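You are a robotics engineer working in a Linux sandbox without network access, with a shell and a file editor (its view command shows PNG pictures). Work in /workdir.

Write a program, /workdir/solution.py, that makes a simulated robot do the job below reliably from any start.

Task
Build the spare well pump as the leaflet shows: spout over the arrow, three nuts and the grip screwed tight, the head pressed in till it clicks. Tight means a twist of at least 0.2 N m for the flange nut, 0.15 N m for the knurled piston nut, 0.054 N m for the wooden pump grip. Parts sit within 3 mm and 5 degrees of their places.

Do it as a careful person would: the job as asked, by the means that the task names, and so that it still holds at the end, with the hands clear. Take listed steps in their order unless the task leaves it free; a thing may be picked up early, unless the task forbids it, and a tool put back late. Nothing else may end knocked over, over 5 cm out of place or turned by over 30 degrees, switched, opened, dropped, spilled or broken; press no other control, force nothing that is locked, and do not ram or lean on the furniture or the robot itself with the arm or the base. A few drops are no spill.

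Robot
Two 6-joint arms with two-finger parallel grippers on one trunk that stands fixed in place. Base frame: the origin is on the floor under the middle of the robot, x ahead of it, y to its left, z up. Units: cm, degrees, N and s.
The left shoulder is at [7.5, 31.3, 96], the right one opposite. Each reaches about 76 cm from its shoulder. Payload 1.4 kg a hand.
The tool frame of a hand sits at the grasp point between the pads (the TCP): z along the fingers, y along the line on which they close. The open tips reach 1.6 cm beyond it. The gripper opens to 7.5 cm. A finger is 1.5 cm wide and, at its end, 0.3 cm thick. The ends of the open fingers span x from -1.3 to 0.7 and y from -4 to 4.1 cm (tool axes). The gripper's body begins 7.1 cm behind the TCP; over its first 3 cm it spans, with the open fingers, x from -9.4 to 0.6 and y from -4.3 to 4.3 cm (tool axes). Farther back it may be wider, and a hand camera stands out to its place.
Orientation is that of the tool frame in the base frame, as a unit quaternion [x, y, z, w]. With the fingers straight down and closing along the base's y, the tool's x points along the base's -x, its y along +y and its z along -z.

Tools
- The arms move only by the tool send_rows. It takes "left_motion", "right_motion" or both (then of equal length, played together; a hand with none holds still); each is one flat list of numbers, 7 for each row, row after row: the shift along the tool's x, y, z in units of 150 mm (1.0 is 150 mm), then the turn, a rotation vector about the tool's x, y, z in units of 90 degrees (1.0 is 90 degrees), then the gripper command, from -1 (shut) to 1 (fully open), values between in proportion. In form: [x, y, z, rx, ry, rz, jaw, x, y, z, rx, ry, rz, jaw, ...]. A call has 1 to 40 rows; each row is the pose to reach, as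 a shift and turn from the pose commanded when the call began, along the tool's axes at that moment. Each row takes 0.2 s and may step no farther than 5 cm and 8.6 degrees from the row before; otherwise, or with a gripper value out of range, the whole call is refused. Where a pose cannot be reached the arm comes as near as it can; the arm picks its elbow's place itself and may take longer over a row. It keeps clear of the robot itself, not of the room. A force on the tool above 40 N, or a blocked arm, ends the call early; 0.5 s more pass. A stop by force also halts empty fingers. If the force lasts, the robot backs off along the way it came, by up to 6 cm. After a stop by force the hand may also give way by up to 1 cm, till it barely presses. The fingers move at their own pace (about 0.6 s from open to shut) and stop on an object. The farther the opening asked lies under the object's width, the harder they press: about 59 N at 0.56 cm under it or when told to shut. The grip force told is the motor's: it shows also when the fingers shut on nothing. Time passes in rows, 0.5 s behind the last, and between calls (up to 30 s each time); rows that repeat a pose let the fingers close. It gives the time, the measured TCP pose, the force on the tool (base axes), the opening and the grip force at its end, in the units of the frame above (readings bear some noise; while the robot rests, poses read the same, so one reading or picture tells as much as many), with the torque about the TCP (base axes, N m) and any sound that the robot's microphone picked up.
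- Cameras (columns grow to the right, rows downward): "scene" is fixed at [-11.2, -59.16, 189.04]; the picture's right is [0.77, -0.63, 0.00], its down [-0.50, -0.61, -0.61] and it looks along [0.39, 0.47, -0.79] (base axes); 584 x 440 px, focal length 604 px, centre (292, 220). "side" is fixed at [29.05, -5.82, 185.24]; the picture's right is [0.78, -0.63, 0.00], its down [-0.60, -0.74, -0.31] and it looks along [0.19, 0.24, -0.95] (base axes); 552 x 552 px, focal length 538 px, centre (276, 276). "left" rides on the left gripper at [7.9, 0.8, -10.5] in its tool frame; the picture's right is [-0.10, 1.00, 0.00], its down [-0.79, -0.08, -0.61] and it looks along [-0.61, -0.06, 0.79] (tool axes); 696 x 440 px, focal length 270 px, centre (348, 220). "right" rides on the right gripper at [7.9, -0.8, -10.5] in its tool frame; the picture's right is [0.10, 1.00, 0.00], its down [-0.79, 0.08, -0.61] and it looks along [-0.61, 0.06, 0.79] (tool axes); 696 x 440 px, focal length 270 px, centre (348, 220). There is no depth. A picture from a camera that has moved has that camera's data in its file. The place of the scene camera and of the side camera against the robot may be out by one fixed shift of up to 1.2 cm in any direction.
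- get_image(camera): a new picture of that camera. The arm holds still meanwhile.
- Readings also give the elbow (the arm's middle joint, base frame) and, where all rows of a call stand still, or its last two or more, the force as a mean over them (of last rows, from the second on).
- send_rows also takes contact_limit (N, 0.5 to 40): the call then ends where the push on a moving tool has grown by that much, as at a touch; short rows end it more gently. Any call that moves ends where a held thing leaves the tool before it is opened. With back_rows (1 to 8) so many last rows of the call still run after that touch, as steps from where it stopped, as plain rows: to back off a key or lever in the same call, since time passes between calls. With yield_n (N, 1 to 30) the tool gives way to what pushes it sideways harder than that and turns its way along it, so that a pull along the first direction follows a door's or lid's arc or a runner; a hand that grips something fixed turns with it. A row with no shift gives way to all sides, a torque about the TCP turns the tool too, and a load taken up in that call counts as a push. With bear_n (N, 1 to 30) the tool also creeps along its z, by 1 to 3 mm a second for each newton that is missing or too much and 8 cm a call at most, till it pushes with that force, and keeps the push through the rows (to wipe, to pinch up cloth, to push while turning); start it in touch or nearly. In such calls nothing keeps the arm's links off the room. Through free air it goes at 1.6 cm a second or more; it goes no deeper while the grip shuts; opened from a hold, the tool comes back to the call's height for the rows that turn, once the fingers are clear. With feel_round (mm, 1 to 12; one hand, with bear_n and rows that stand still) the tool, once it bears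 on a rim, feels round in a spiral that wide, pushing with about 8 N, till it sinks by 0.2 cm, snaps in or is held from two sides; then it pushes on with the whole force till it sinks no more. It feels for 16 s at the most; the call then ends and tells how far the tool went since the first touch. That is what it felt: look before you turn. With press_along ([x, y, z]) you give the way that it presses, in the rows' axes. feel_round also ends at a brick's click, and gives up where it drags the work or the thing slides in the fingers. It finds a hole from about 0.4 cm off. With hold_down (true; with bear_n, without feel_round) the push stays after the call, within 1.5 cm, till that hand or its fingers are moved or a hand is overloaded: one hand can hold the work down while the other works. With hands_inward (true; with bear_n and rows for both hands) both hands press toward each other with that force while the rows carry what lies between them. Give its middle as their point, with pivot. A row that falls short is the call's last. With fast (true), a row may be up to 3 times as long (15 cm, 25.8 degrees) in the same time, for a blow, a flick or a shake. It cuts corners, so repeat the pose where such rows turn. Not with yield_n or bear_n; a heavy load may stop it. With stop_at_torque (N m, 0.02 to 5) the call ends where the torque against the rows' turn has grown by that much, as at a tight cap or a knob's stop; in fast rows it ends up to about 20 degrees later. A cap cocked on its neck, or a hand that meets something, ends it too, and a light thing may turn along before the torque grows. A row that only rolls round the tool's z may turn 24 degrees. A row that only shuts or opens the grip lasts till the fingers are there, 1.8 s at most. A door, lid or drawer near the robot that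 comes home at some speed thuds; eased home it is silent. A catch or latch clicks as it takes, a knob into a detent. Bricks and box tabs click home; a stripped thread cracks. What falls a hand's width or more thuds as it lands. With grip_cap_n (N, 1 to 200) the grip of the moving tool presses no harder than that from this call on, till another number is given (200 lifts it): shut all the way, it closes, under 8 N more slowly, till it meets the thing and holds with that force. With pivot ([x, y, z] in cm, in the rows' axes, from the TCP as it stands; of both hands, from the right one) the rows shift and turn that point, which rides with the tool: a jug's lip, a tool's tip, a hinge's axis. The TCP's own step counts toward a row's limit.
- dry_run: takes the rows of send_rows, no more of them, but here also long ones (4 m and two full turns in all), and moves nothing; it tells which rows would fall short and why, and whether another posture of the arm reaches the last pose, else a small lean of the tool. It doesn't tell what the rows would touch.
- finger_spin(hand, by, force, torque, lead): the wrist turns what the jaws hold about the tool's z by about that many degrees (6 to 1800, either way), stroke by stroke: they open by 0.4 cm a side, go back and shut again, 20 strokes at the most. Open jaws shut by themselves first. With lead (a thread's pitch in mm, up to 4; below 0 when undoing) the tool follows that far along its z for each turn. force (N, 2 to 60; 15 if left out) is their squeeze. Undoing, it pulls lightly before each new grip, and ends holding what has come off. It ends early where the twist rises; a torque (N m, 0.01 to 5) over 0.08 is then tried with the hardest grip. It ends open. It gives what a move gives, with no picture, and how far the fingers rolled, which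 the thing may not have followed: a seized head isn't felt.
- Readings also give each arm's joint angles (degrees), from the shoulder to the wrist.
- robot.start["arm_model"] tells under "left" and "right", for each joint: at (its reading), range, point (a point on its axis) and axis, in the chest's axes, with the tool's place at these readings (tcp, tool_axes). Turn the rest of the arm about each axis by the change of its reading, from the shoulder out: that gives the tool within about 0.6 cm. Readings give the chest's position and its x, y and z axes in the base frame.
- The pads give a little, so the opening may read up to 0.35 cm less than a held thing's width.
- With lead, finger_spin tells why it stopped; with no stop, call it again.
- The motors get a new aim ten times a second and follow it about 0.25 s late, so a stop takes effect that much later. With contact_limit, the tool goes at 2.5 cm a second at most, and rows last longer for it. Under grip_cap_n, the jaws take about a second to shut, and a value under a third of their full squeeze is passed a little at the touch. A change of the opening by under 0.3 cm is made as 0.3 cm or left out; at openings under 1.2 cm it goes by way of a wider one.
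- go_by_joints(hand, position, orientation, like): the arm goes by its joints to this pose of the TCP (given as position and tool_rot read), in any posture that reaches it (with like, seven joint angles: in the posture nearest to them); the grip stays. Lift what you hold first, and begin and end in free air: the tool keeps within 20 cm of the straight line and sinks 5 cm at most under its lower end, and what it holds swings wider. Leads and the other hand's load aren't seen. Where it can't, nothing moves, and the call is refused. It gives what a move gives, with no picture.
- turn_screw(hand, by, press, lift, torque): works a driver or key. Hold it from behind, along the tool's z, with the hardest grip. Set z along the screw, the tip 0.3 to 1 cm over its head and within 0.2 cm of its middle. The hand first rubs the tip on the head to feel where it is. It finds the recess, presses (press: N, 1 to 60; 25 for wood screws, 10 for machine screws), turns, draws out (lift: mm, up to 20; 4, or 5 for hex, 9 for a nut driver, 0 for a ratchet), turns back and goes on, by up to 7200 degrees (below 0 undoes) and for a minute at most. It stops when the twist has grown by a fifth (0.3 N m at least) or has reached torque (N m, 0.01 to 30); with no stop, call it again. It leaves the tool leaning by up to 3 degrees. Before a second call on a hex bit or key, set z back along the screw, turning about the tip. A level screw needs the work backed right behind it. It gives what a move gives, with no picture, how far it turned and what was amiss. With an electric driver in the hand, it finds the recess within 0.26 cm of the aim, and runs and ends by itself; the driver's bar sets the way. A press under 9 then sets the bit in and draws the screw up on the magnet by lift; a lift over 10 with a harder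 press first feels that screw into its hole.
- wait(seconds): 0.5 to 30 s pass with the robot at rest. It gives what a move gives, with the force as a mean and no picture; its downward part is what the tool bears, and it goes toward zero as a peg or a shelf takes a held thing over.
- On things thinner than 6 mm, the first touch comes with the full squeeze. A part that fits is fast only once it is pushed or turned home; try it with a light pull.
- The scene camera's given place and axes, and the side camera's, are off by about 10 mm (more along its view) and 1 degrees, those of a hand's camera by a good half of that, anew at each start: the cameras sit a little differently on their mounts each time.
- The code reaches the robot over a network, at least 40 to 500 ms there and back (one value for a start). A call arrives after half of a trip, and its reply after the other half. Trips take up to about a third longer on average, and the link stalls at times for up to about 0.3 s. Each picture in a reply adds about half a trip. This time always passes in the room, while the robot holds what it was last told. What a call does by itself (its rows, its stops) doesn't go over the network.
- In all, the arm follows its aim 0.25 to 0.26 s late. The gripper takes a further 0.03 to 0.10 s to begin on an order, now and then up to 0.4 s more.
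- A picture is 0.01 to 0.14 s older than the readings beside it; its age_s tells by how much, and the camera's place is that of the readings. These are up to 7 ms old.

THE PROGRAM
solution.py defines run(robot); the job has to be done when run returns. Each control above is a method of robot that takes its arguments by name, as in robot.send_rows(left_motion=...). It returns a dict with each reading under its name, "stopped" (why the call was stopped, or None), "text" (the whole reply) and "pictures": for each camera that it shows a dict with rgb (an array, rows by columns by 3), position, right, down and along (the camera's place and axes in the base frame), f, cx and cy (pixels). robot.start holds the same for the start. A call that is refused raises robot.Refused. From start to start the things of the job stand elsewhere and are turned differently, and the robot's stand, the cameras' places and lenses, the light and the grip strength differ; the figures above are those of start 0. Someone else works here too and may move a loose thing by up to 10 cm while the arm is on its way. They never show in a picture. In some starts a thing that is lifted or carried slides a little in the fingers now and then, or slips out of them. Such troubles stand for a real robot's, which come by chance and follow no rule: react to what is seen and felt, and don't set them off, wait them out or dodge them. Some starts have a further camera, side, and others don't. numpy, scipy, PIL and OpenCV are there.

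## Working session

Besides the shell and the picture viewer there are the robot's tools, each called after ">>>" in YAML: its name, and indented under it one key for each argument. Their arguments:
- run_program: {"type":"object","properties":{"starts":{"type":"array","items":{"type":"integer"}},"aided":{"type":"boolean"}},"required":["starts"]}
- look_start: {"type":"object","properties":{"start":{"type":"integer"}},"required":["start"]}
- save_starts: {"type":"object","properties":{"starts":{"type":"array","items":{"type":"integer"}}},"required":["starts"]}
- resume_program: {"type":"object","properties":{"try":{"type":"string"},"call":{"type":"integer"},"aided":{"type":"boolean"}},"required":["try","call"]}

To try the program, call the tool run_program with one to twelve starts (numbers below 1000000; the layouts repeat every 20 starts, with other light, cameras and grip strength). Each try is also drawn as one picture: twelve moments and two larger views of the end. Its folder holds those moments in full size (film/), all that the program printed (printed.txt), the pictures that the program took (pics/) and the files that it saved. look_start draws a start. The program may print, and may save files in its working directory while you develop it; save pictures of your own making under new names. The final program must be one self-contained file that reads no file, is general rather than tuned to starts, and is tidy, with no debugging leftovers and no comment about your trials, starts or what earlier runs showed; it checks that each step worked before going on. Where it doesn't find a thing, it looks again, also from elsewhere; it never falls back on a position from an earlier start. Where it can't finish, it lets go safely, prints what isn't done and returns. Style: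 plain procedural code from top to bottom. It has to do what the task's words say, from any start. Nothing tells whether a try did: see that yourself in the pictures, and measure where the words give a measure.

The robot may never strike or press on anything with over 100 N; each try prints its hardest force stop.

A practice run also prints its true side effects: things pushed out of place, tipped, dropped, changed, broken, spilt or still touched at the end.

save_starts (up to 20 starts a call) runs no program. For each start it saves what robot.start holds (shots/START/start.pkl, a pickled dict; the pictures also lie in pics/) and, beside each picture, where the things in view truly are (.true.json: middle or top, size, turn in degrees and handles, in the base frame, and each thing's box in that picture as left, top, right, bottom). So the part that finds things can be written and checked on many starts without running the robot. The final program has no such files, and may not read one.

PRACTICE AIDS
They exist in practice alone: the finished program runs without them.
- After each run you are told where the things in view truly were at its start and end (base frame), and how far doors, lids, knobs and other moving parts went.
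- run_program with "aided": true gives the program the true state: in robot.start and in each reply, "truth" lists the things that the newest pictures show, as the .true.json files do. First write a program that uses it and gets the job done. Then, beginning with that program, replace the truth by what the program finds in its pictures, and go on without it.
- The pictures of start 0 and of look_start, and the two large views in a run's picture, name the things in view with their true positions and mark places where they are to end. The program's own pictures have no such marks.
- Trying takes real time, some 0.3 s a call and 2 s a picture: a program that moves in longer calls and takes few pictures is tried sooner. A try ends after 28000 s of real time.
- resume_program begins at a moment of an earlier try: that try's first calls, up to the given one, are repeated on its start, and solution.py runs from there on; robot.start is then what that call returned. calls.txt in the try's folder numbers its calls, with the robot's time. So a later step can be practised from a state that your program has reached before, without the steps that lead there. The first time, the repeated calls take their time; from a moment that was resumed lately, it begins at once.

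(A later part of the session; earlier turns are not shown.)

```bash
cd /workdir; cat dev/mock.py; cat dev/hook.py; cat dev/x7.py; cat dev/x9.py
```

```text
exec(open('/workdir/dev/off.py').read())
from lay import layout
import traceback
class Refused(Exception): pass
class Fake:
    Refused=Refused
    def __init__(s,st):
        s.start=st; s.T={h:read_pose(st,h) for h in HANDS}; s.gap=dict.fromkeys(HANDS,7.5); s.t=0; s.calls=0; s.looks=0; s.low=9
    def send_rows(s,**k):
        s.calls+=1; r=dict(stopped=None,text='')
        for h in HANDS:
            m=k.get(h+'_motion')
            if m:
                m=np.array(m).reshape(-1,7)
                if len(m)>40: raise Refused('too many rows')
                prev=np.eye(4); f=3 if k.get('fast') else 1
                for row in m:
                    P=pose(row[:6]*(15,15,15,90,90,90)); d=step_of(inverse(prev)@P); prev=P
                    if norm(d[:3])>5*f or norm(d[3:])>8.6*f or abs(row[6])>1: raise Refused(f'step {d}')
                    room=joints(h,s.T[h]@P)[1]
                    if room<-1: print('   out of reach',h,hp(s.T[h]@P),room); r['text']+='out of reach'; break
                    last=P
                s.T[h]=s.T[h]@last if room>=-1 else s.T[h]; g=(m[-1,6]+1)/2*7.5; n=len(m)
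                w=world.grasp[h].width if h in world.grasp else getattr(s,'expect_w',{}).get(h,0)
                s.gap[h]=max(g,w-0.15) if not (h in world.grasp and world.grasp[h].part=='gasket') else g
        s.t+=0.2*n+0.7
        for h in HANDS:
            r[h+'_position']=s.T[h][:3,3]; r[h+'_tool_rot']=Rotation.from_matrix(s.T[h][:3,:3]).as_quat(); r[h+'_finger_gap']=s.gap[h]
            r[h+'_grip_force']=6; r[h+'_force']=[0,0,0]; r[h+'_wrist_torque']=[0,0,0.35 if s.gap[h]<0.05 else 0]
        return r
ARM_GUESS[:]=0; GIVE[:]=0
good=SimpleNamespace(size=100,met=1,tint=1,vague=False)
class All(dict):
    def __contains__(s,k): return True
    def __getitem__(s,k): return good
    def get(s,k): return good
def look(hand):
    world.robot.looks+=1; world.robot.t+=0.6; return SimpleNamespace(report=All(),hand=hand)
picture=look
def find_foot(hand,guess,stud): lay('foot',guess); world.robot.looks+=1
def find_on_seat(name,views): seat(name,SEATS[name].rest,np.ones(6)*0.1)
_shut=shut_on
def shut_on(hand,grasp,squeeze):
    world.robot.expect_w={hand:grasp.width}; _shut(hand,grasp,squeeze); world.robot.expect_w={}
_three=three_strokes
def three_strokes(jobs):
    _three(jobs)
    for j in jobs.values():
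        if j.key!='neck': seat(j.key,min(depth_of(j.key)+(j.first-j.last)*3*0.85/360*0.15,SEATS[j.key].home),np.ones(6)*0.1)
def twist_grip(hand,holder,_f=twist_grip): _f(hand,holder); return 1
def push(hand,st,_f=push):
    world.clicked|=norm(st[0][2])>24; return _f(hand,st)
_sq=square_grip
def square_grip(h,j):
    _sq(h,j); MOVED.append('sq%.0f'%((bearing(where('foot')[:3,0])-bearing(where('grip')[:3,0])+90)%180-90))
def wrap_log(name,fmt):
    f=globals()[name]
    def g(*a,**k):
        if V: print('     ',name,fmt(*a))
        return f(*a,**k)
    globals()[name]=g
V='-v' in sys.argv
wrap_log('reach',lambda h,k,hold:f'{h} {k} {hp(where(GRASPS[k].part)@hold)}')
wrap_log('drag',lambda k,w,h,hold:f'{k} {w} {h} foot {where("foot")[:2,3]} {bearing(where("foot")[:3,0]):.0f}')
wrap_log('begin_strokes',lambda h,j:f'{h} {j.key} {j.first} {j.last} p{between(j.hold[:3,2],-Z):.0f}')
_sd=set_down
def set_down(h,*a):
    n=world.grasp[h].part; _sd(h,*a); MOVED.append(n[:4]+'(%.0f,%.0f)'%tuple(where(n)[:2,3])+'L'*int(where(n)[2,2]<0.5))
    if V: print('      set_down',MOVED[-1])
_dr=drag
def drag(*a): _dr(*a); MOVED.append('D'+a[2][0])
MOVED=[]
_en=enter
def enter(h,n,hd):
    if n[:3]=='nut' and hd*SIDE[h]>-20: MOVED.append(f'{n}{h[0]}@{hd:.0f}')
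    _en(h,n,hd)
wrap_log('park',lambda h,*a:h)
def setup(s):
    st=pickle.load(open(f'/workdir/shots/{s}/start.pkl','rb')); begin(Fake(st)); L=layout(s); TP=truth_poses(L)
    set_frame('board',None,TP['board'][0],np.zeros(6)); world.frames['board'].T[2,3]=BOARD_TOP
    for n in PARTS:
        T,tilt=TP[n]
        if tilt>50:
            t=[t for t in L if TN[t['name']]==n][0]; T=shift(*t['centre'])@turn(Z,185 if n=='knurl' else -89)@turn(Y,tilt)@shift(*-np.array(MID[n]))
            if n=='piston' and inside_board(T[:3,3])>inside_board(apply(T,(0,0,16))) and '-f' in sys.argv: T=turn(Z,180,t['centre'])@T
        elif tilt>5:
            c=apply(T,MID[n]); loc=apply(inverse(TP['board'][0]),c); out=TP['board'][0][:3,:3]@(np.array([np.sign(loc[0]),0,0]) if 16-abs(loc[0])<42-abs(loc[1]) else np.array([0,np.sign(loc[1]),0]))
            T=turn(np.cross(Z,out),tilt,c)@T
        lay(n,T)
    world.racks={n:where(n) for n in ('gasket','grip')}; world.surveys=1
if __name__=='__main__':
  last=int(os.environ.get('N',99))
  for s in [int(a) for a in sys.argv[1:] if a.isdigit()] or range(20):
    MOVED.clear(); setup(s); t0=time.time(); out=[]
    try:
        step=STEPS[0]; park_both()
        for step in STEPS[:last]:
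            t=world.robot.t
            if V: print('  ',step.label)
            step.action(); out.append(round(world.robot.t-t))
        park_both(); print(s,'ok',*MOVED,f"foot {where('foot')[:2,3]} {bearing(where('foot')[:3,0]):.0f} t{world.robot.t:.0f} calls {world.robot.calls} looks {world.robot.looks} cpu {time.time()-t0:.0f}",flush=True)
    except (Trouble,Refused) as e:
        print(s,'FAIL',*MOVED,step.label,e,[f.name for f in traceback.extract_tb(e.__traceback__)[1:]],f"foot {where('foot')[:2,3]} {bearing(where('foot')[:3,0]):.0f}",flush=True)


# ================= dev hooks
import pickle, os, time, json
np.set_printoptions(precision=2, suppress=True, linewidth=200)
DEV = SimpleNamespace(calls=0, log=None, truth=None, n=0, save=True, t0=time.time(), cap=4800, fails=99)
TN={'pump foot':'foot','rubber gasket':'gasket','brass poppet':'poppet','pump barrel':'barrel','pump piston':'piston','leather seal':'seal','flange nut':'nut','knurled piston nut':'knurl','pump head':'head','wooden pump grip':'grip','pump board':'board'}
def L(*a):
    if DEV.log is None: DEV.log = open('log.txt', 'w')
    print(*a, file=DEV.log, flush=True)
def P(*a):
    print(*a); L(*a)
def extra(r):
    return [l for l in r['text'].split('\n') if l.strip() and not l.startswith(('t:', 'left_', 'right_', 'chest', 'left joints allow', 'right joints allow', 'stops so far', 'stopped in'))]
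def hp(T):
    return f'({T[0,3]:.2f} {T[1,3]:.2f} {T[2,3]:.2f} h{heading_of(T):.1f} p{between(T[:3,2],-Z):.1f} r{np.degrees(np.arcsin(T[2,1])):.1f})'
class Rob:
    def __init__(s, r): s.r = r; s.start = r.start; s.Refused = r.Refused
    def __getattr__(s, n):
        f = getattr(s.r, n)
        def g(**k):
            DEV.calls += 1
            if time.time() - DEV.t0 > DEV.cap: P('dev: real-time cap'); raise Stop()
            r = f(**k); DEV.last = r
            if 'truth' in r and r['truth']: DEV.truth = r['truth']
            if n == 'get_image': DEV.pic = r['pictures'][k['camera']]
            return r
        return g
_send = send
def send(legs, **o):
    try: d = _send(legs, **o)
    except Trouble as e:
        r = world.reply; L(f"#{DEV.calls} SLIP", e, r['stopped'], extra(r), *[f"{h[0]} {hp(where(h))} g{r[h+'_finger_gap']}/{r[h+'_grip_force']}" for h in legs]); raise
    r = world.reply
    for h, rows in legs.items():
        e = world.read[h] @ inverse(rows[-1][0])
        L(f"#{DEV.calls} t{r['t']:.0f} {h[0]} n{len(rows)} {hp(where(h))} lag{world.read[h][:3,3]-rows[-1][0][:3,3]} {step_of(e)[3:].round(1)} F{r[h+'_force']} T{r[h+'_wrist_torque']} g{r[h+'_finger_gap']}/{r[h+'_grip_force']}", o or '', r['stopped'] or '', extra(r) or '')
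    return d
def draw(view, k=2):
    im = cv2.resize((view.rgb[:,:,::-1]**0.8*255).astype(np.uint8), None, fx=k, fy=k, interpolation=cv2.INTER_CUBIC)
    bodies = scene_bodies({})
    for (body,T),(idx,o) in zip(bodies, visible_edges(view,bodies,bodies)):
        if body is CARRIAGE or not len(idx): continue
        for u in trace(view,body,T,idx).pixels: cv2.circle(im,tuple(((u+0.5)*k-0.5).round().astype(int)),1,(0,255,0),-1)
    return im[::-1,::-1].copy()
def rep(r): return ' '.join(f'{n[:4]}:{v.size:.0f}/{v.met*100:.0f}'+(f'/t{v.tint*100:.0f}!' if poor(v) else '') for n,v in r.items() if v.size>60 or n in HANDS)
def pp(T): return f'({T[0,3]:.2f} {T[1,3]:.2f} {T[2,3]:.2f} tilt{between(T[:3,2],Z):.1f}@{bearing(T[:3,2]):.0f} yaw{bearing(T[:3,0]):.1f})'
_look = look
def look(hand):
    before = where(hand); bh = {n: where(n) for h in HANDS for n in carried(h)[:1] if n in SEATS}
    v = _look(hand)
    L(f'#{DEV.calls} look {hand[0]} dT{step_of(inverse(before)@where(hand))}', rep(v.report), '|', *[f'{n} d{where(n)[:3,3]-T[:3,3]} off{where(n)[:3,3]-entry(n)} tilt{between(where(n)[:3,2],Z):.1f}' for n,T in bh.items()])
    if DEV.save: cv2.imwrite(f'o{DEV.calls:04d}.jpg', draw(v))
    return v
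def truth(*names):
    for t in DEV.truth or ():
        if TN.get(t['name']) in names or not names: P('   truth', {k: v for k, v in t.items() if k not in ('box', 'size')})
def checkpoint(tag):
    d = dict(vars(world)); d.pop('robot'); d['calls'] = DEV.calls
    pickle.dump(d, open(f'ck_{tag}.pkl', 'wb')); P(f"== {tag} call {DEV.calls} t {world.reply['t']:.0f} real {time.time()-DEV.t0:.0f}")
def restore(robot, path):
    d = pickle.load(open('/workdir/runs/' + path, 'rb')); DEV.calls = d.pop('calls'); vars(world).update(d); world.robot = Rob(robot); note(robot.start); world.grasp = getattr(world, 'grasp', {})
def snap(cam):
    world.robot.get_image(camera=cam)
_picture = picture
def picture(hand):
    d = dict(vars(world)); d.pop('robot'); d['reply'] = {k: v for k, v in d['reply'].items() if k != 'pictures'}
    d.pop('views', None); d.pop('done', None)
    state = pickle.dumps(d)
    v = _picture(hand)
    if DEV.save:
        pic = dict(DEV.pic); pic['rgb'] = cv2.imencode('.png', np.asarray(pic['rgb']), [cv2.IMWRITE_PNG_COMPRESSION, 1])[1]
        pickle.dump((hand, state, pic), open(f's{DEV.calls:04d}.pkl', 'wb'))
    return v
def rel(n, b='foot'): P(n, 'on', b, pp(inverse(where(b)) @ where(n)))

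def _logged(name, fmt):
    f = globals()[name]
    def g(*a, **k):
        L(f'>> {name}', fmt(*a)); return f(*a, **k)
    globals()[name] = g
_logged('reach', lambda h, k, hold: f'{h} {k} {hp(where(GRASPS[k].part) @ hold)}')
_logged('drag', lambda k, w, h, hold: f'{k} {w} {h} foot {pp(where("foot"))} guess {pp(dragged(where("foot"), k, w)[-1])}')
_logged('find_foot', lambda h, g, s: f'guess {pp(g)}')
_logged('begin_strokes', lambda h, j: f'{h} {j.key} {j.first} {j.last} p{between(j.hold[:3,2],-Z):.0f}')
_logged('set_down', lambda h, *a: f'{h} {world.grasp[h].part}')
_logged('park', lambda h, *a: h)
_logged('watch', lambda h, *a: h)
_logged('examine', lambda n: n)
_logged('enter', lambda h, n, *a: f'{h} {n}')
_logged('sinks', lambda h, n, hd, d: f'{h} {n} {d}')
_hs = hard_stroke
def hard_stroke(h, j, e):
    v = _hs(h, j, e); L(f'>> felt {h} {j.key} {v:.2f}'); return v
_tg = twist_grip
def twist_grip(h, o):
    v = _tg(h, o); L(f'>> felt {h} grip {v:.2f}'); return v
_nd = nudged
def nudged(v, n, s):
    r = _nd(v, n, s)
    if r: L('>> nudged', r)
    return r
_logged('free_hands', lambda: '')
_logged('search', lambda n, v: n)
_logged('expect', lambda n, *v: n + ' ' + ' '.join(f'{x.report[n].size:.0f}/{x.report[n].met:.2f}/{x.report[n].tint:.2f}' for x in v if n in x.report))
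_logged('lay', lambda n, T: f'{n} {pp(T)}')
_logged('seat', lambda n, d, *a: f'{n} {d:.2f}')
_survey = survey
def survey(views):
    _survey(views)
    for n in PARTS:
        if n in world.frames: L('   ', n, pp(where(n)), world.frames[n].parent, world.misses[n] or '')
    checkpoint(f'survey{world.surveys}')
def _step(i, step):
    f = step.action
    def g():
        L(f'>>>> {step.label}')
        try: f()
        except Exception as e:
            import traceback; L('!!!!', repr(e), [x.name for x in traceback.extract_tb(e.__traceback__) if x.name != 'g'])
            if isinstance(e, Trouble) and world.failures[step.label] + 1 >= DEV.fails: P('dev: stop after', repr(e)); raise Stop()
            raise
        if step.part in SEATS: L('   ', step.part, f'depth {depth_of(step.part):.2f}', pp(inverse(where('foot')) @ where(step.part)))
        checkpoint(f's{i}', i)
        if i == DEV.stop: raise Stop()
    step.action = g
class Stop(Exception): pass
DEV.stop = 99
for _i, _s in enumerate(STEPS): _step(_i, _s)
def checkpoint(tag, i=None):
    d = dict(vars(world)); d.pop('robot'); d['calls'] = DEV.calls
    d['reply'] = {k: v for k, v in d['reply'].items() if k != 'pictures'}
    d['done'] = [STEPS.index(s) for s in world.done] + ([i] if i is not None else [])
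    d['grasp'] = {h: [k for k in GRASPS if GRASPS[k] is g][0] for h, g in world.grasp.items()}
    pickle.dump(d, open(f'ck_{tag}.pkl', 'wb')); L(f"== {tag} call {DEV.calls} t {world.reply['t']:.0f} real {time.time()-DEV.t0:.0f}")
def restore(robot, path):
    d = pickle.load(open('/workdir/runs/' + path, 'rb')); DEV.calls = d.pop('calls'); vars(world).update(d); world.robot = Rob(robot); note(robot.start)
    world.racks = getattr(world, 'racks', None) or {n: T for n, (b, T) in zip(('gasket', 'grip'), world.fixtures)}; world.track = getattr(world, 'track', [])
    world.done = [STEPS[i] for i in world.done]; world.grasp = {h: GRASPS[k] for h, k in world.grasp.items()}
_run = run
def full(robot, stop=99, resume=None):
    global begin
    DEV.stop = stop
    if resume:
        begin = lambda r: restore(robot, resume)
    try: _run(Rob(robot))
    except Stop: pass
    print(f"t {world.reply['t']:.0f} calls {DEV.calls} real {time.time()-DEV.t0:.0f}")
def run(robot):
    DEV.fails=4; full(robot)
def tip(name, tilt, i):
    taker = choose_hold(name, where(name), SEATS[name].pitches[:1] + (25,))
    if not taker: P('no hold', name); return
    hand, hold = taker
    pick(hand, name, hold)
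    grasp = world.grasp[hand]; H = inverse(world.frames[name].T)
    spots = [s for s in spare_spots(name) if inside_board(s) > 7 and all(norm(s - d) > 9 for d in DEV.drops)]
    for height in (3.5, 5, 7, 10, 13):
        for spot in spots[:25]:
            poses = np.array([shift(*spot) @ shift(z=height) @ turn(Z, a) @ turn(unit(np.cross(Z, apply(turn(Z, b), X))), tilt) @ shift(*-grasp.point) @ H
                              for a in range(0, 360, 20) for b in range(0, 360, 30)])
            free = clearance(hand, poses, grasp.opening, obstacles([name]), other=where(OTHER[hand]))
            free = np.where(np.abs(poses[:, 2, 1]) < 0.8, free, -1)
            for k in np.argsort(-free)[:2]:
                if free[k] > 0.8 and gets_to(hand, poses[k], None):
                    release(hand); set_jaws(hand, grasp.opening, 3, grip_cap_n=200); DEV.drops.append(spot)
                    del world.frames[name]; P('dropped', name, tilt, height, spot.round(1), DEV.calls)
                    go(hand, shift(z=5) @ where(hand)); return
    P('no drop', name); set_down(hand)
def run(robot):
    robot = Rob(robot); begin(robot); DEV.drops = []
    survey(look_round()); world.site = where('foot')[:3, 3]
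    k = int(abs(robot.start['left_position'][0]) * 100 + abs(robot.start['right_position'][1]) * 37) % 4
    angles = {'nut1': (55, 90, 150, 120), 'nut2': (150, 50, 90, 160), 'poppet': (70, 120, 100, 130), 'knurl': (160, 90, 150, 60),
              'seal': (150, 130, 90, 150), 'head': (130, 150, 150, 90), 'grip': (60, 40, 70, 30), 'gasket': (10, 20, 5, 10)}
    P('k', k)
    for i, name in enumerate(angles):
        try: tip(name, angles[name][k], i)
        except Trouble as e:
            P('trouble', name, e); free_hands()
    checkpoint('dropped')
    views = look_round(); digest_again(views); checkpoint('looked')
    snap('scene'); T = DEV.truth; pickle.dump(T, open('truth.pkl', 'wb')); truth()
    for t in T:
        if TN[t['name']] not in world.frames and (TN[t['name']] != 'nut' or 1) and TN[t['name']] != 'board':
            p = np.array(t['centre']) - world.errors['left'][18:] * 0
            hand = 'left' if p[1] > 0 else 'right'
            try:
                park(OTHER[hand]); watch(hand, p); v = look(hand); P('close', TN[t['name']], DEV.calls, p)
                watch(hand, p, unit((p - v.T[:3, 3]) * (1, 1, 0))); look(hand); P('close', TN[t['name']], DEV.calls, p)
            except Trouble as e: P('trouble', e)
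    park_both(); print('real', time.time() - DEV.t0)
```

```bash
cd /workdir; cat src/a_geometry.py src/b_shapes.py src/c_arm.py src/d_estimate.py
```

```text
"""Builds the spare well pump with two arms and their hand cameras.

Lengths are in cm and angles in degrees; poses are 4 x 4 matrices in the base frame.
One Kalman filter holds the errors of both arms and the poses of all parts, and every
picture corrects it by fitting the edges of the parts' shapes.
"""
from collections import Counter
from functools import partial
from itertools import product
from types import SimpleNamespace

import cv2
import numpy as np
from scipy.spatial.transform import Rotation

X, Y, Z = np.eye(3)
TABLE_TOP, BOARD_TOP = 72.0, 73.2
HANDS = ('left', 'right')
SIDE = {'left': 1.0, 'right': -1.0}
OTHER = {'left': 'right', 'right': 'left'}
world = SimpleNamespace()


class Trouble(Exception):
    """A step did not work."""


# ---------------------------------------------------------------- geometry

def unit(v):
    v = np.asarray(v, float)
    return v / np.maximum(norm(v)[..., None], 1e-12)


def norm(v):
    return np.linalg.norm(v, axis=-1)


def wrap(angle):
    return (angle + 180) % 360 - 180


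def bearing(v):
    return np.degrees(np.arctan2(v[..., 1], v[..., 0]))


def between(a, b):
    return np.degrees(np.arccos(np.clip(unit(a) @ unit(b), -1, 1)))


def shift(x=0.0, y=0.0, z=0.0):
    T = np.eye(4)
    T[:3, 3] = x, y, z
    return T


def turn(axis, degrees, about=(0.0, 0.0, 0.0)):
    T = np.eye(4)
    T[:3, :3] = cv2.Rodrigues(np.radians(degrees) * np.asarray(axis, float))[0]
    T[:3, 3] = about - T[:3, :3] @ about
    return T


def pose(step):
    """The pose for a shift and a rotation vector."""
    return shift(*step[:3]) @ turn(step[3:], 1.0)


def step_of(T):
    return np.r_[T[:3, 3], Rotation.from_matrix(T[:3, :3]).as_rotvec(degrees=True)]


def inverse(T):
    return np.linalg.inv(T)


def apply(T, points):
    return np.asarray(points, float) @ T[:3, :3].T + T[:3, 3]


def glide(start, end, step=3.0, angle=7.0):
    """Evenly spaced poses on the straight way from start to end."""
    whole = step_of(inverse(start) @ end)
    count = int(np.ceil(max(norm(whole[:3]) / step, norm(whole[3:]) / angle, 1)))
    return [start @ pose(whole * i / count) for i in range(1, count + 1)]


def twists(T):
    """Maps a small step in the frame T to a twist about the base frame's origin."""
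    A = np.zeros((6, 6))
    A[:3, :3] = T[:3, :3]
    A[3:, 3:] = np.radians(T[:3, :3])
    A[:3, 3:] = np.cross(T[:3, 3], A[3:, 3:].T).T
    return A


def circle(radius, z, x=0.0, y=0.0, corners=36):
    a = np.arange(corners) * 2 * np.pi / corners
    return np.c_[x + radius * np.cos(a), y + radius * np.sin(a), np.full(corners, float(z))]


def level(points, z):
    return np.c_[np.array(points, float), np.full(len(points), float(z))]


def rectangle(x0, x1, y0, y1):
    return [(x1, y0), (x1, y1), (x0, y1), (x0, y0)]


def loft(low, high, colour, frame=np.eye(4), rims=(True, True)):
    """A convex solid between two outlines, with the edges that a camera can see on it."""
    low, high = apply(frame, low), apply(frame, high)
    after = np.roll(np.arange(len(low)), -1)
    sides = unit(np.cross(low[after] + high[after] - low - high, high + high[after] - low - low[after]))
    up = np.tile(frame[:3, 2], (len(low), 1))
    corners = np.vstack([low, high])
    normals = np.vstack([sides, -up[:1], up[:1]])
    edges = [(low[after], high[after], sides, sides[after], (sides * sides[after]).sum(1) < 0.9)]
    edges += [(rim, rim[after], sides, face, np.ones(len(rim), bool))
              for rim, face, seen in ((low, -up, rims[0]), (high, up, rims[1])) if seen]
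    return SimpleNamespace(normals=normals, offsets=(normals @ corners.T).max(1), corners=corners, colour=colour,
                           middle=corners.mean(0), radius=norm(corners - corners.mean(0)).max(),
                           edges=[np.concatenate(column) for column in zip(*edges)])


def tube(radius, z0, z1, colour, x=0.0, y=0.0, **more):
    return loft(circle(radius, z0, x, y), circle(radius, z1, x, y), colour, **more)


def slab(outline, z0, z1, colour, **more):
    return loft(level(outline, z0), level(outline, z1), colour, **more)


def mark(outline, facing=1.0):
    """The rim of a hole or of a painted sign on a level face."""
    face = np.tile(Z * facing, (len(outline), 1))
    return SimpleNamespace(normals=None, colour=-1,
                           edges=[outline, np.roll(outline, -1, 0), face, face, np.ones(len(outline), bool)])


def shape(pieces, spacing):
    """Joins solids and marks, and sets points along all their edges."""
    columns = []
    for piece in pieces:
        a, b, face1, face2, sharp = piece.edges
        count = np.ceil(norm(b - a) / spacing - 0.013).astype(int).clip(1)
        i = np.repeat(np.arange(len(a)), count)
        t = (np.arange(len(i)) - np.repeat(np.cumsum(count) - count, count) + 0.5) / count[i]
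        columns.append((a[i] + (b - a)[i] * t[:, None], (b - a)[i] / count[i, None], face1[i], face2[i], sharp[i],
                        np.full(len(i), piece.colour)))
    at, along, face1, face2, sharp, colour = map(np.concatenate, zip(*columns))
    return SimpleNamespace(at=at, along=along, face1=face1, face2=face2, sharp=sharp, colour=colour,
                           solids=[piece for piece in pieces if piece.normals is not None])


def hidden(eye, points, bodies, colours=None):
    """Tells for each point whether one of the (shape, pose) bodies, or one of its colour, is between it and the eye."""
    result = np.zeros(len(points), bool)
    for body, T in bodies:
        back = inverse(T)
        start = apply(back, eye)
        ways = apply(back, points) - start
        rays = unit(ways)
        for solid in body.solids:
            middle = solid.middle - start
            asked = ~result if colours is None else ~result & (colours == solid.colour)
            near = np.nonzero(asked & (middle @ middle - (rays @ middle) ** 2 < solid.radius ** 2))[0]
            if len(near):
                slope = ways[near] @ solid.normals.T
                t = (solid.offsets - 0.03 - solid.normals @ start) / np.where(np.abs(slope) < 1e-9, 1e-9, slope)
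                result[near] = np.where(slope < 0, t, 0).max(1) < np.where(slope >= 0, t, 1).min(1).clip(max=1)
    return result


def distance(points, bodies, limit=3.0):
    """How far each point is from the nearest body, up to a limit; below zero inside of one."""
    result = np.full(len(points), limit)
    for body, T in bodies:
        for solid in body.solids:
            away = points - apply(T, solid.middle)
            near = np.nonzero(np.einsum('ij,ij->i', away, away) < (solid.radius + limit) ** 2)[0]
            if len(near):
                local = (points[near] - T[:3, 3]) @ T[:3, :3]
                result[near] = np.minimum(result[near], (local @ solid.normals.T - solid.offsets).max(1))
    return result

# ---------------------------------------------------------------- the shapes of the parts and of the hand

# The rod's grey is either dark or bright like steel, which also stands for all other colours.
WOOD, DARK, BLUE, BRASS, LEATHER, HANDLE, TABLE, GREY, STEEL = range(9)
STUD_Y, STUD_TOP, FLANGE_TOP, GASKET_WIDTH, BARREL_HEIGHT, ROD_TOP = 6.6, 6.4, 3.5, 6.16, 12.45, 16.5
ALONG_X, ALONG_Y = turn(Y, 90), turn(X, -90)
OPEN = 7.5


def flange_outline():
    a = np.linspace(-1.32, 1.32, 11)
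    end = np.c_[-1.28 * np.sin(a), STUD_Y + 1.28 * np.cos(a)]
    return np.vstack([(3.08, 0), end, (-3.08, 0), -end])


def gasket_shape(squash):
    """The rubber gasket, narrowed to some share of its width as it is between the fingers."""
    scale = (squash, 1, 1)
    holes = [circle(1.9, 0.3)] + [circle(0.54, 0.3, y=y, corners=16) for y in (STUD_Y, -STUD_Y)]
    return shape([slab(flange_outline() * scale[:2], 0, 0.3, DARK)] + [mark(hole * scale) for hole in holes], 0.3)


SHAPES = {
    'board': shape([slab(rectangle(-15.9, 15.9, -41.9, 41.9), -1.2, 0, WOOD, rims=(False, True))], 1.0),
    'foot': shape([slab(rectangle(-6.12, 6.12, -9.95, 9.95), 0, 1.42, DARK),
                   slab(flange_outline(), 1.42, FLANGE_TOP, DARK),
                   tube(0.36, FLANGE_TOP, STUD_TOP - 0.05, STEEL, y=STUD_Y),
                   tube(0.36, FLANGE_TOP, STUD_TOP - 0.05, STEEL, y=-STUD_Y),
                   tube(0.92, -7.5, -2.5, DARK, x=-2.5, frame=ALONG_X, rims=(True, False)),
                   mark(circle(1.05, FLANGE_TOP)), mark(level([(3.43, 1.28), (3.43, -1.28), (5.5, 0)], 1.42))], 0.3),
    'gasket': gasket_shape(1.0),
    'barrel': shape([slab(flange_outline(), 0, 0.74, BLUE), tube(2.78, 0.74, BARREL_HEIGHT, BLUE),
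                     tube(0.92, 2.3, 6.2, BLUE, x=-9.55, frame=ALONG_X, rims=(False, False)),
                     tube(0.92, 7.18, 9.4, BLUE, x=7.13, rims=(True, False)),
                     mark(circle(2.22, BARREL_HEIGHT)), mark(circle(0.51, 0.74, y=STUD_Y, corners=16)),
                     mark(circle(0.51, 0.74, y=-STUD_Y, corners=16))], 0.3),
    'poppet': shape([tube(0.87, 0, 1.54, BRASS, rims=(True, False)), tube(1.52, 1.54, 1.94, BRASS),
                     tube(0.63, 1.94, 3.23, BRASS)], 0.2),
    'nut': shape([tube(0.79, 0, 0.5, DARK, rims=(True, False)), tube(1.31, 0.5, 1.57, DARK),
                  mark(circle(0.4, 1.57, corners=16))], 0.2),
    'piston': shape([tube(2.03, 0, 1.39, BRASS), tube(0.39, 1.39, ROD_TOP - 0.05, GREY)], 0.3),
    'seal': shape([tube(2.12, 0, 1.35, LEATHER)], 0.2),
    'knurl': shape([tube(1.19, 0, 2.58, BRASS), mark(circle(0.39, 2.58, corners=16)),
                    mark(circle(0.39, 0, corners=16), -1)], 0.2),
    'head': shape([tube(2.1, 0, 0.78, BLUE, rims=(True, False)), tube(2.88, 0.78, 1.5, BLUE),
                   tube(1.03, 1.5, 2.73, BRASS), mark(circle(0.43, 2.73, corners=16))], 0.2),
    'grip': shape([tube(0.86, 0, 1.8, STEEL, rims=(True, False)),
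                   tube(1.08, -4.43, 4.43, HANDLE, y=-2.77, frame=ALONG_Y)], 0.2),
}
SHAPES['nut1'] = SHAPES['nut2'] = SHAPES['nut']
DISC = shape([tube(2.03, 0, 1.39, BRASS)], 0.3)
FAR_STUD = {key: shape([tube(1.3, 0, STUD_TOP, STEEL, y=y)], 5.0) for key, y in (('stud1', STUD_Y), ('stud2', -STUD_Y))}
LARGE_PARTS = ('foot', 'barrel', 'gasket', 'head', 'grip')
SMALL_PARTS = ('piston', 'poppet', 'knurl', 'seal', 'nut1', 'nut2')
PARTS = ('foot', 'gasket', 'barrel', 'poppet', 'nut1', 'nut2', 'piston', 'seal', 'knurl', 'head', 'grip')

# Cuts through a finger: z, x of its back and of its front, y of its inner and of its outer face.
FINGER_CUTS = ((-6.1, -7.5, 0.92, 0.15, 2.3), (-4.66, -5.57, 0.91, 0.15, 2.0), (-2.98, -3.92, 0.92, 0.06, 1.29),
               (-1.32, -2.76, 0.89, 0.02, 0.61), (1.24, -0.56, 0.87, -0.04, 0.16), (1.6, -0.26, 0.69, 0.0, 0.16))


def finger_shape(side, cuts):
    outlines = [level(rectangle(back, front, *sorted((side * inner, side * outer))), z)
                for z, back, front, inner, outer in cuts]
    return shape([loft(low, high, DARK, rims=(False, high is outlines[-1]))
                  for low, high in zip(outlines, outlines[1:])], 0.25)


FINGERS = {side: finger_shape(side, FINGER_CUTS) for side in (1, -1)}
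CARRIAGE = shape([slab(rectangle(-9.4, 0.9, -3.6, 3.6), -10, -5.9, DARK)], 5.0)


def hand_bodies(T, gap):
    """The two fingers and their carriages."""
    return [(body, T @ shift(y=side * (gap / 2 + out))) for side in (1, -1)
            for body, out in ((FINGERS[side], 0), (CARRIAGE, -0.6))]


# ---------------------------------------------------------------- the arm

LINKS = (((0, 0, 0), 2, 0), ((2, 0, 0), 1, 0), ((0, 0, 26.4), 1, -90), ((24.5, 0, 6), 1, -90),
         ((0, 0, -7.4), 0, 0), ((0, 0, 0), 2, 0))
WRIST = np.array([-4.4, 0, -16.63])
WRIST_TO_TOOL = shift(*WRIST) @ turn(Y, 180)
MASSES = (0.0, 1.4, 1.0, 0.45, 0.4, 0.8)
LENS = {hand: shift(7.9, 0.8 * s, -10.5) @ turn(Z, 90 + 5.61 * s) @ turn(X, -37.75) for hand, s in SIDE.items()}


def shoulder(hand):
    return np.array([6.0, 30 * SIDE[hand], 96.0])


def chain(hand, angles):
    """The tool's pose, each joint's twist per degree, and the torque that gravity puts on each joint."""
    T, points, axes = shift(*shoulder(hand)), [], []
    for (offset, axis, zero), angle in zip(LINKS, angles):
        T = T @ shift(*offset) @ turn(np.eye(3)[axis], angle + zero)
        points.append(T[:3, 3])
        axes.append(T[:3, axis])
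    T, points, axes = T @ WRIST_TO_TOOL, np.array(points), np.array(axes)
    centres = np.vstack([(points[:5] + points[1:]) / 2, apply(T, (-4, 0, -9))])
    moments = np.cross(centres[None] - points[:, None], -0.0981 * Z) * np.triu(np.ones((6, 1)) * MASSES)[..., None]
    return T, np.radians(np.c_[np.cross(points, axes), axes].T), (moments.sum(1) * axes).sum(1)


def joints(hand, T):
    """Joint angles for one tool pose or many, and by how many degrees they stay inside their ranges."""
    R = T[..., :3, :3]
    wrist = T[..., :3, 3] + R @ WRIST - shoulder(hand)
    base = np.arctan2(wrist[..., 1], wrist[..., 0])
    c, s = np.cos(base)[..., None], np.sin(base)[..., None]
    out, across, up = c * R[..., 0, :] + s * R[..., 1, :], c * R[..., 1, :] - s * R[..., 0, :], R[..., 2, :]
    tilt = np.arctan2(out[..., 2], up[..., 2]) % (2 * np.pi)
    swing = np.arcsin(across[..., 2].clip(-1, 1))
    c, s = -np.cos(tilt), -np.sin(tilt)
    roll = np.arctan2(-np.cos(swing) * across[..., 0] - np.sin(swing) * (s * out[..., 0] + c * up[..., 0]),
                      s * up[..., 0] - c * out[..., 0])
    r = np.hypot(wrist[..., 0], wrist[..., 1]) - 2 - 7.4 * np.sin(tilt)
    h = wrist[..., 2] - 7.4 * np.cos(tilt)
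    span = np.hypot(r, h)
    bend = np.arccos(((span ** 2 - 26.4 ** 2 - 25.224 ** 2) / (2 * 26.4 * 25.224)).clip(-1, 1))
    lift = np.arctan2(r, h) - np.arctan2(25.224 * np.sin(bend), 26.4 + 25.224 * np.cos(bend))
    elbow = bend + np.radians(13.76)
    q = np.degrees(np.stack([base, lift, elbow, tilt - lift - elbow, swing, roll], -1))
    room = np.min(np.array([110, 88, 160, 88, 88, 118]) - np.abs(q), -1)
    return q, np.minimum(room, 5 * (51.3 - span))


def forearm(hand, T):
    """For many tool poses, points along the forearm and the wrist."""
    base, lift, elbow, wrist = np.radians(joints(hand, T)[0].T[:4])
    out = np.c_[np.cos(base), np.sin(base), 0 * base]
    bend = shoulder(hand) + out * (2 + 26.4 * np.sin(lift))[:, None] + Z * 26.4 * np.cos(lift)[:, None]
    centre = T[:, :3, 3] + T[:, :3, :3] @ WRIST
    tilt = (lift + elbow + wrist)[:, None]
    joint = centre - 7.4 * (out * np.sin(tilt) + Z * np.cos(tilt))
    return np.stack([joint + share * (bend - joint) for share in (0, 0.25, 0.5, 0.75, 1)], 1)


def aim(point, heading, pitch):
    """A tool pose with level jaws; its fingers lean from straight down by pitch, toward heading."""
    return shift(*point) @ turn(Z, heading) @ turn(Y, 180 - pitch)


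# ---------------------------------------------------------------- the filter

FRAMES = ('left lens', 'right lens', 'board') + PARTS
# An arm's unknowns: joint offsets, play that changes as it moves, bending per N m, and the shift of its base.
ARM_GUESS = np.r_[np.zeros(12), 0, 0.04, 0.08, 0.25, 0.3, 0, np.zeros(3)]
PLAY = np.array([0.04, 0.04, 0.06, 0.12, 0.12, 0.2])
ARM_DOUBT = np.r_[0.5, 0.5, 0.5, 3, 3, 3, PLAY, 0.001, 0.03, 0.04, 0.15, 0.15, 0.15, 1, 1, 1]
SLOTS = {hand: slice(21 * i, 21 * i + 21) for i, hand in enumerate(HANDS)}
SLOTS.update({name: slice(42 + 6 * i, 48 + 6 * i) for i, name in enumerate(FRAMES)})
UNKNOWNS = 42 + 6 * len(FRAMES)


def start_filter(start):
    world.doubt = np.diag(np.r_[ARM_DOUBT, ARM_DOUBT, np.ones(UNKNOWNS - 42)] ** 2)
    world.errors = {hand: ARM_GUESS.copy() for hand in HANDS}
    world.frames, world.read, world.gap, world.wood, world.covered = {}, {}, {}, {}, set()
    for hand in HANDS:
        world.read[hand], world.gap[hand] = read_pose(start, hand), start[hand + '_finger_gap']
        set_frame(hand + ' lens', hand, LENS[hand], (0.45, 0.45, 0.9, 0.5, 0.5, 0.5))


def read_pose(reply, hand):
    T = shift(*reply[hand + '_position'])
    T[:3, :3] = Rotation.from_quat(reply[hand + '_tool_rot']).as_matrix()
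    return T


def note_pose(hand, read):
    """Takes in a hand's new reading; the farther it went, the less is known of the play in its joints."""
    moved = step_of(inverse(world.read[hand]) @ read)
    keep = np.exp(-(norm(moved[:3]) + norm(moved[3:]) / 3) / 25)
    play = np.arange(6, 12) + SLOTS[hand].start
    world.errors[hand][6:12] *= keep
    world.doubt[play] *= keep
    world.doubt[:, play] *= keep
    world.doubt[play, play] += (1 - keep ** 2) * PLAY ** 2
    world.read[hand] = read


def true_tool(hand, read, errors):
    q = joints(hand, read)[0]
    ideal, _, torque = chain(hand, q)
    T, axes, _ = chain(hand, q + errors[:6] + errors[6:12] + errors[12:18] * torque)
    return shift(*errors[18:]) @ T @ inverse(ideal) @ read, np.c_[axes, axes, axes * torque, np.eye(6, 3)]


def reading_for(hand, T):
    """The pose that the arm has to read so that its tool truly is at T."""
    errors = world.errors[hand]
    T = shift(*-errors[18:]) @ T
    q = joints(hand, T)[0]
    ideal, _, torque = chain(hand, q)
    return chain(hand, q - errors[:6] - errors[6:12] - errors[12:18] * torque)[0] @ inverse(ideal) @ T


def locate(name, change=np.zeros(UNKNOWNS), known=None):
    """A frame's pose after a change of the unknowns, and its twist per unit of each unknown."""
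    known = {} if known is None else known
    if name not in known:
        if name is None:
            T, J = np.eye(4), np.zeros((6, UNKNOWNS))
        elif name in HANDS:
            J = np.zeros((6, UNKNOWNS))
            T, J[:, SLOTS[name]] = true_tool(name, world.read[name], world.errors[name] + change[SLOTS[name]])
        else:
            T, J = locate(world.frames[name].parent, change, known)
            T, J = T @ world.frames[name].T @ pose(change[SLOTS[name]]), J.copy()
            J[:, SLOTS[name]] = twists(T)
        known[name] = T, J
    return known[name]


def where(name):
    return locate(name)[0]


def set_frame(name, parent, T, doubt):
    world.frames[name] = SimpleNamespace(parent=parent, T=T)
    world.doubt[SLOTS[name]] = 0
    world.doubt[:, SLOTS[name]] = 0
    loosen(name, doubt)


def loosen(name, doubt, axes=None, company=()):
    """Allows that a thing has moved a little along and about its own axes, or the given ones, alone or in company."""
    spread, ways = np.zeros((UNKNOWNS, 6)), twists(where(name) if axes is None else axes) * doubt
    for mover in (name, *company):
        spread[SLOTS[mover]] = np.linalg.solve(twists(where(mover)), ways)
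    world.doubt += spread @ spread.T


def things_may_slide(amount):
    """Allows that the foot has slid on the board, and the board with its load on the table."""
    if 'foot' in world.frames:
        doubt = np.array((0.1, 0.1, 0, 0, 0, 0.7)) * amount
        loosen('foot', doubt)
        loosen('board', doubt * (1, 1, 0, 0, 0, 0.2), None,
               [name for name in PARTS if name in world.frames and world.frames[name].parent is None])


def attach(name, parent):
    """Lets a thing ride with another parent from now on."""
    (T, J), (P, K) = locate(name), locate(parent)
    F = np.eye(UNKNOWNS)
    F[SLOTS[name]] = np.linalg.solve(twists(T), J - K)
    world.doubt = F @ world.doubt @ F.T
    world.frames[name] = SimpleNamespace(parent=parent, T=inverse(P) @ T)


def commit(change, information):
    world.doubt = np.linalg.solve(np.eye(UNKNOWNS) + world.doubt @ information, world.doubt)
    world.doubt = (world.doubt + world.doubt.T) / 2
    for hand in HANDS:
        world.errors[hand] += change[SLOTS[hand]]
    for name, frame in world.frames.items():
        frame.T = frame.T @ pose(change[SLOTS[name]])


def learn(rows, misses, doubts):
    """Takes in measurements other than pictures: rows of a Jacobian, each with its miss and its doubt."""
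    rows = np.array(rows) / np.array(doubts)[:, None]
    information = rows.T @ rows
    pull = rows.T @ (np.array(misses) / doubts)
    commit(np.linalg.solve(np.eye(UNKNOWNS) + world.doubt @ information, world.doubt @ pull), information)


def point_rows(name, point, other):
    """How a point that rides with one frame moves against another frame, per unit of each unknown."""
    return np.c_[np.eye(3), np.cross(point, np.eye(3)).T * -1] @ (locate(name)[1] - locate(other)[1])
```

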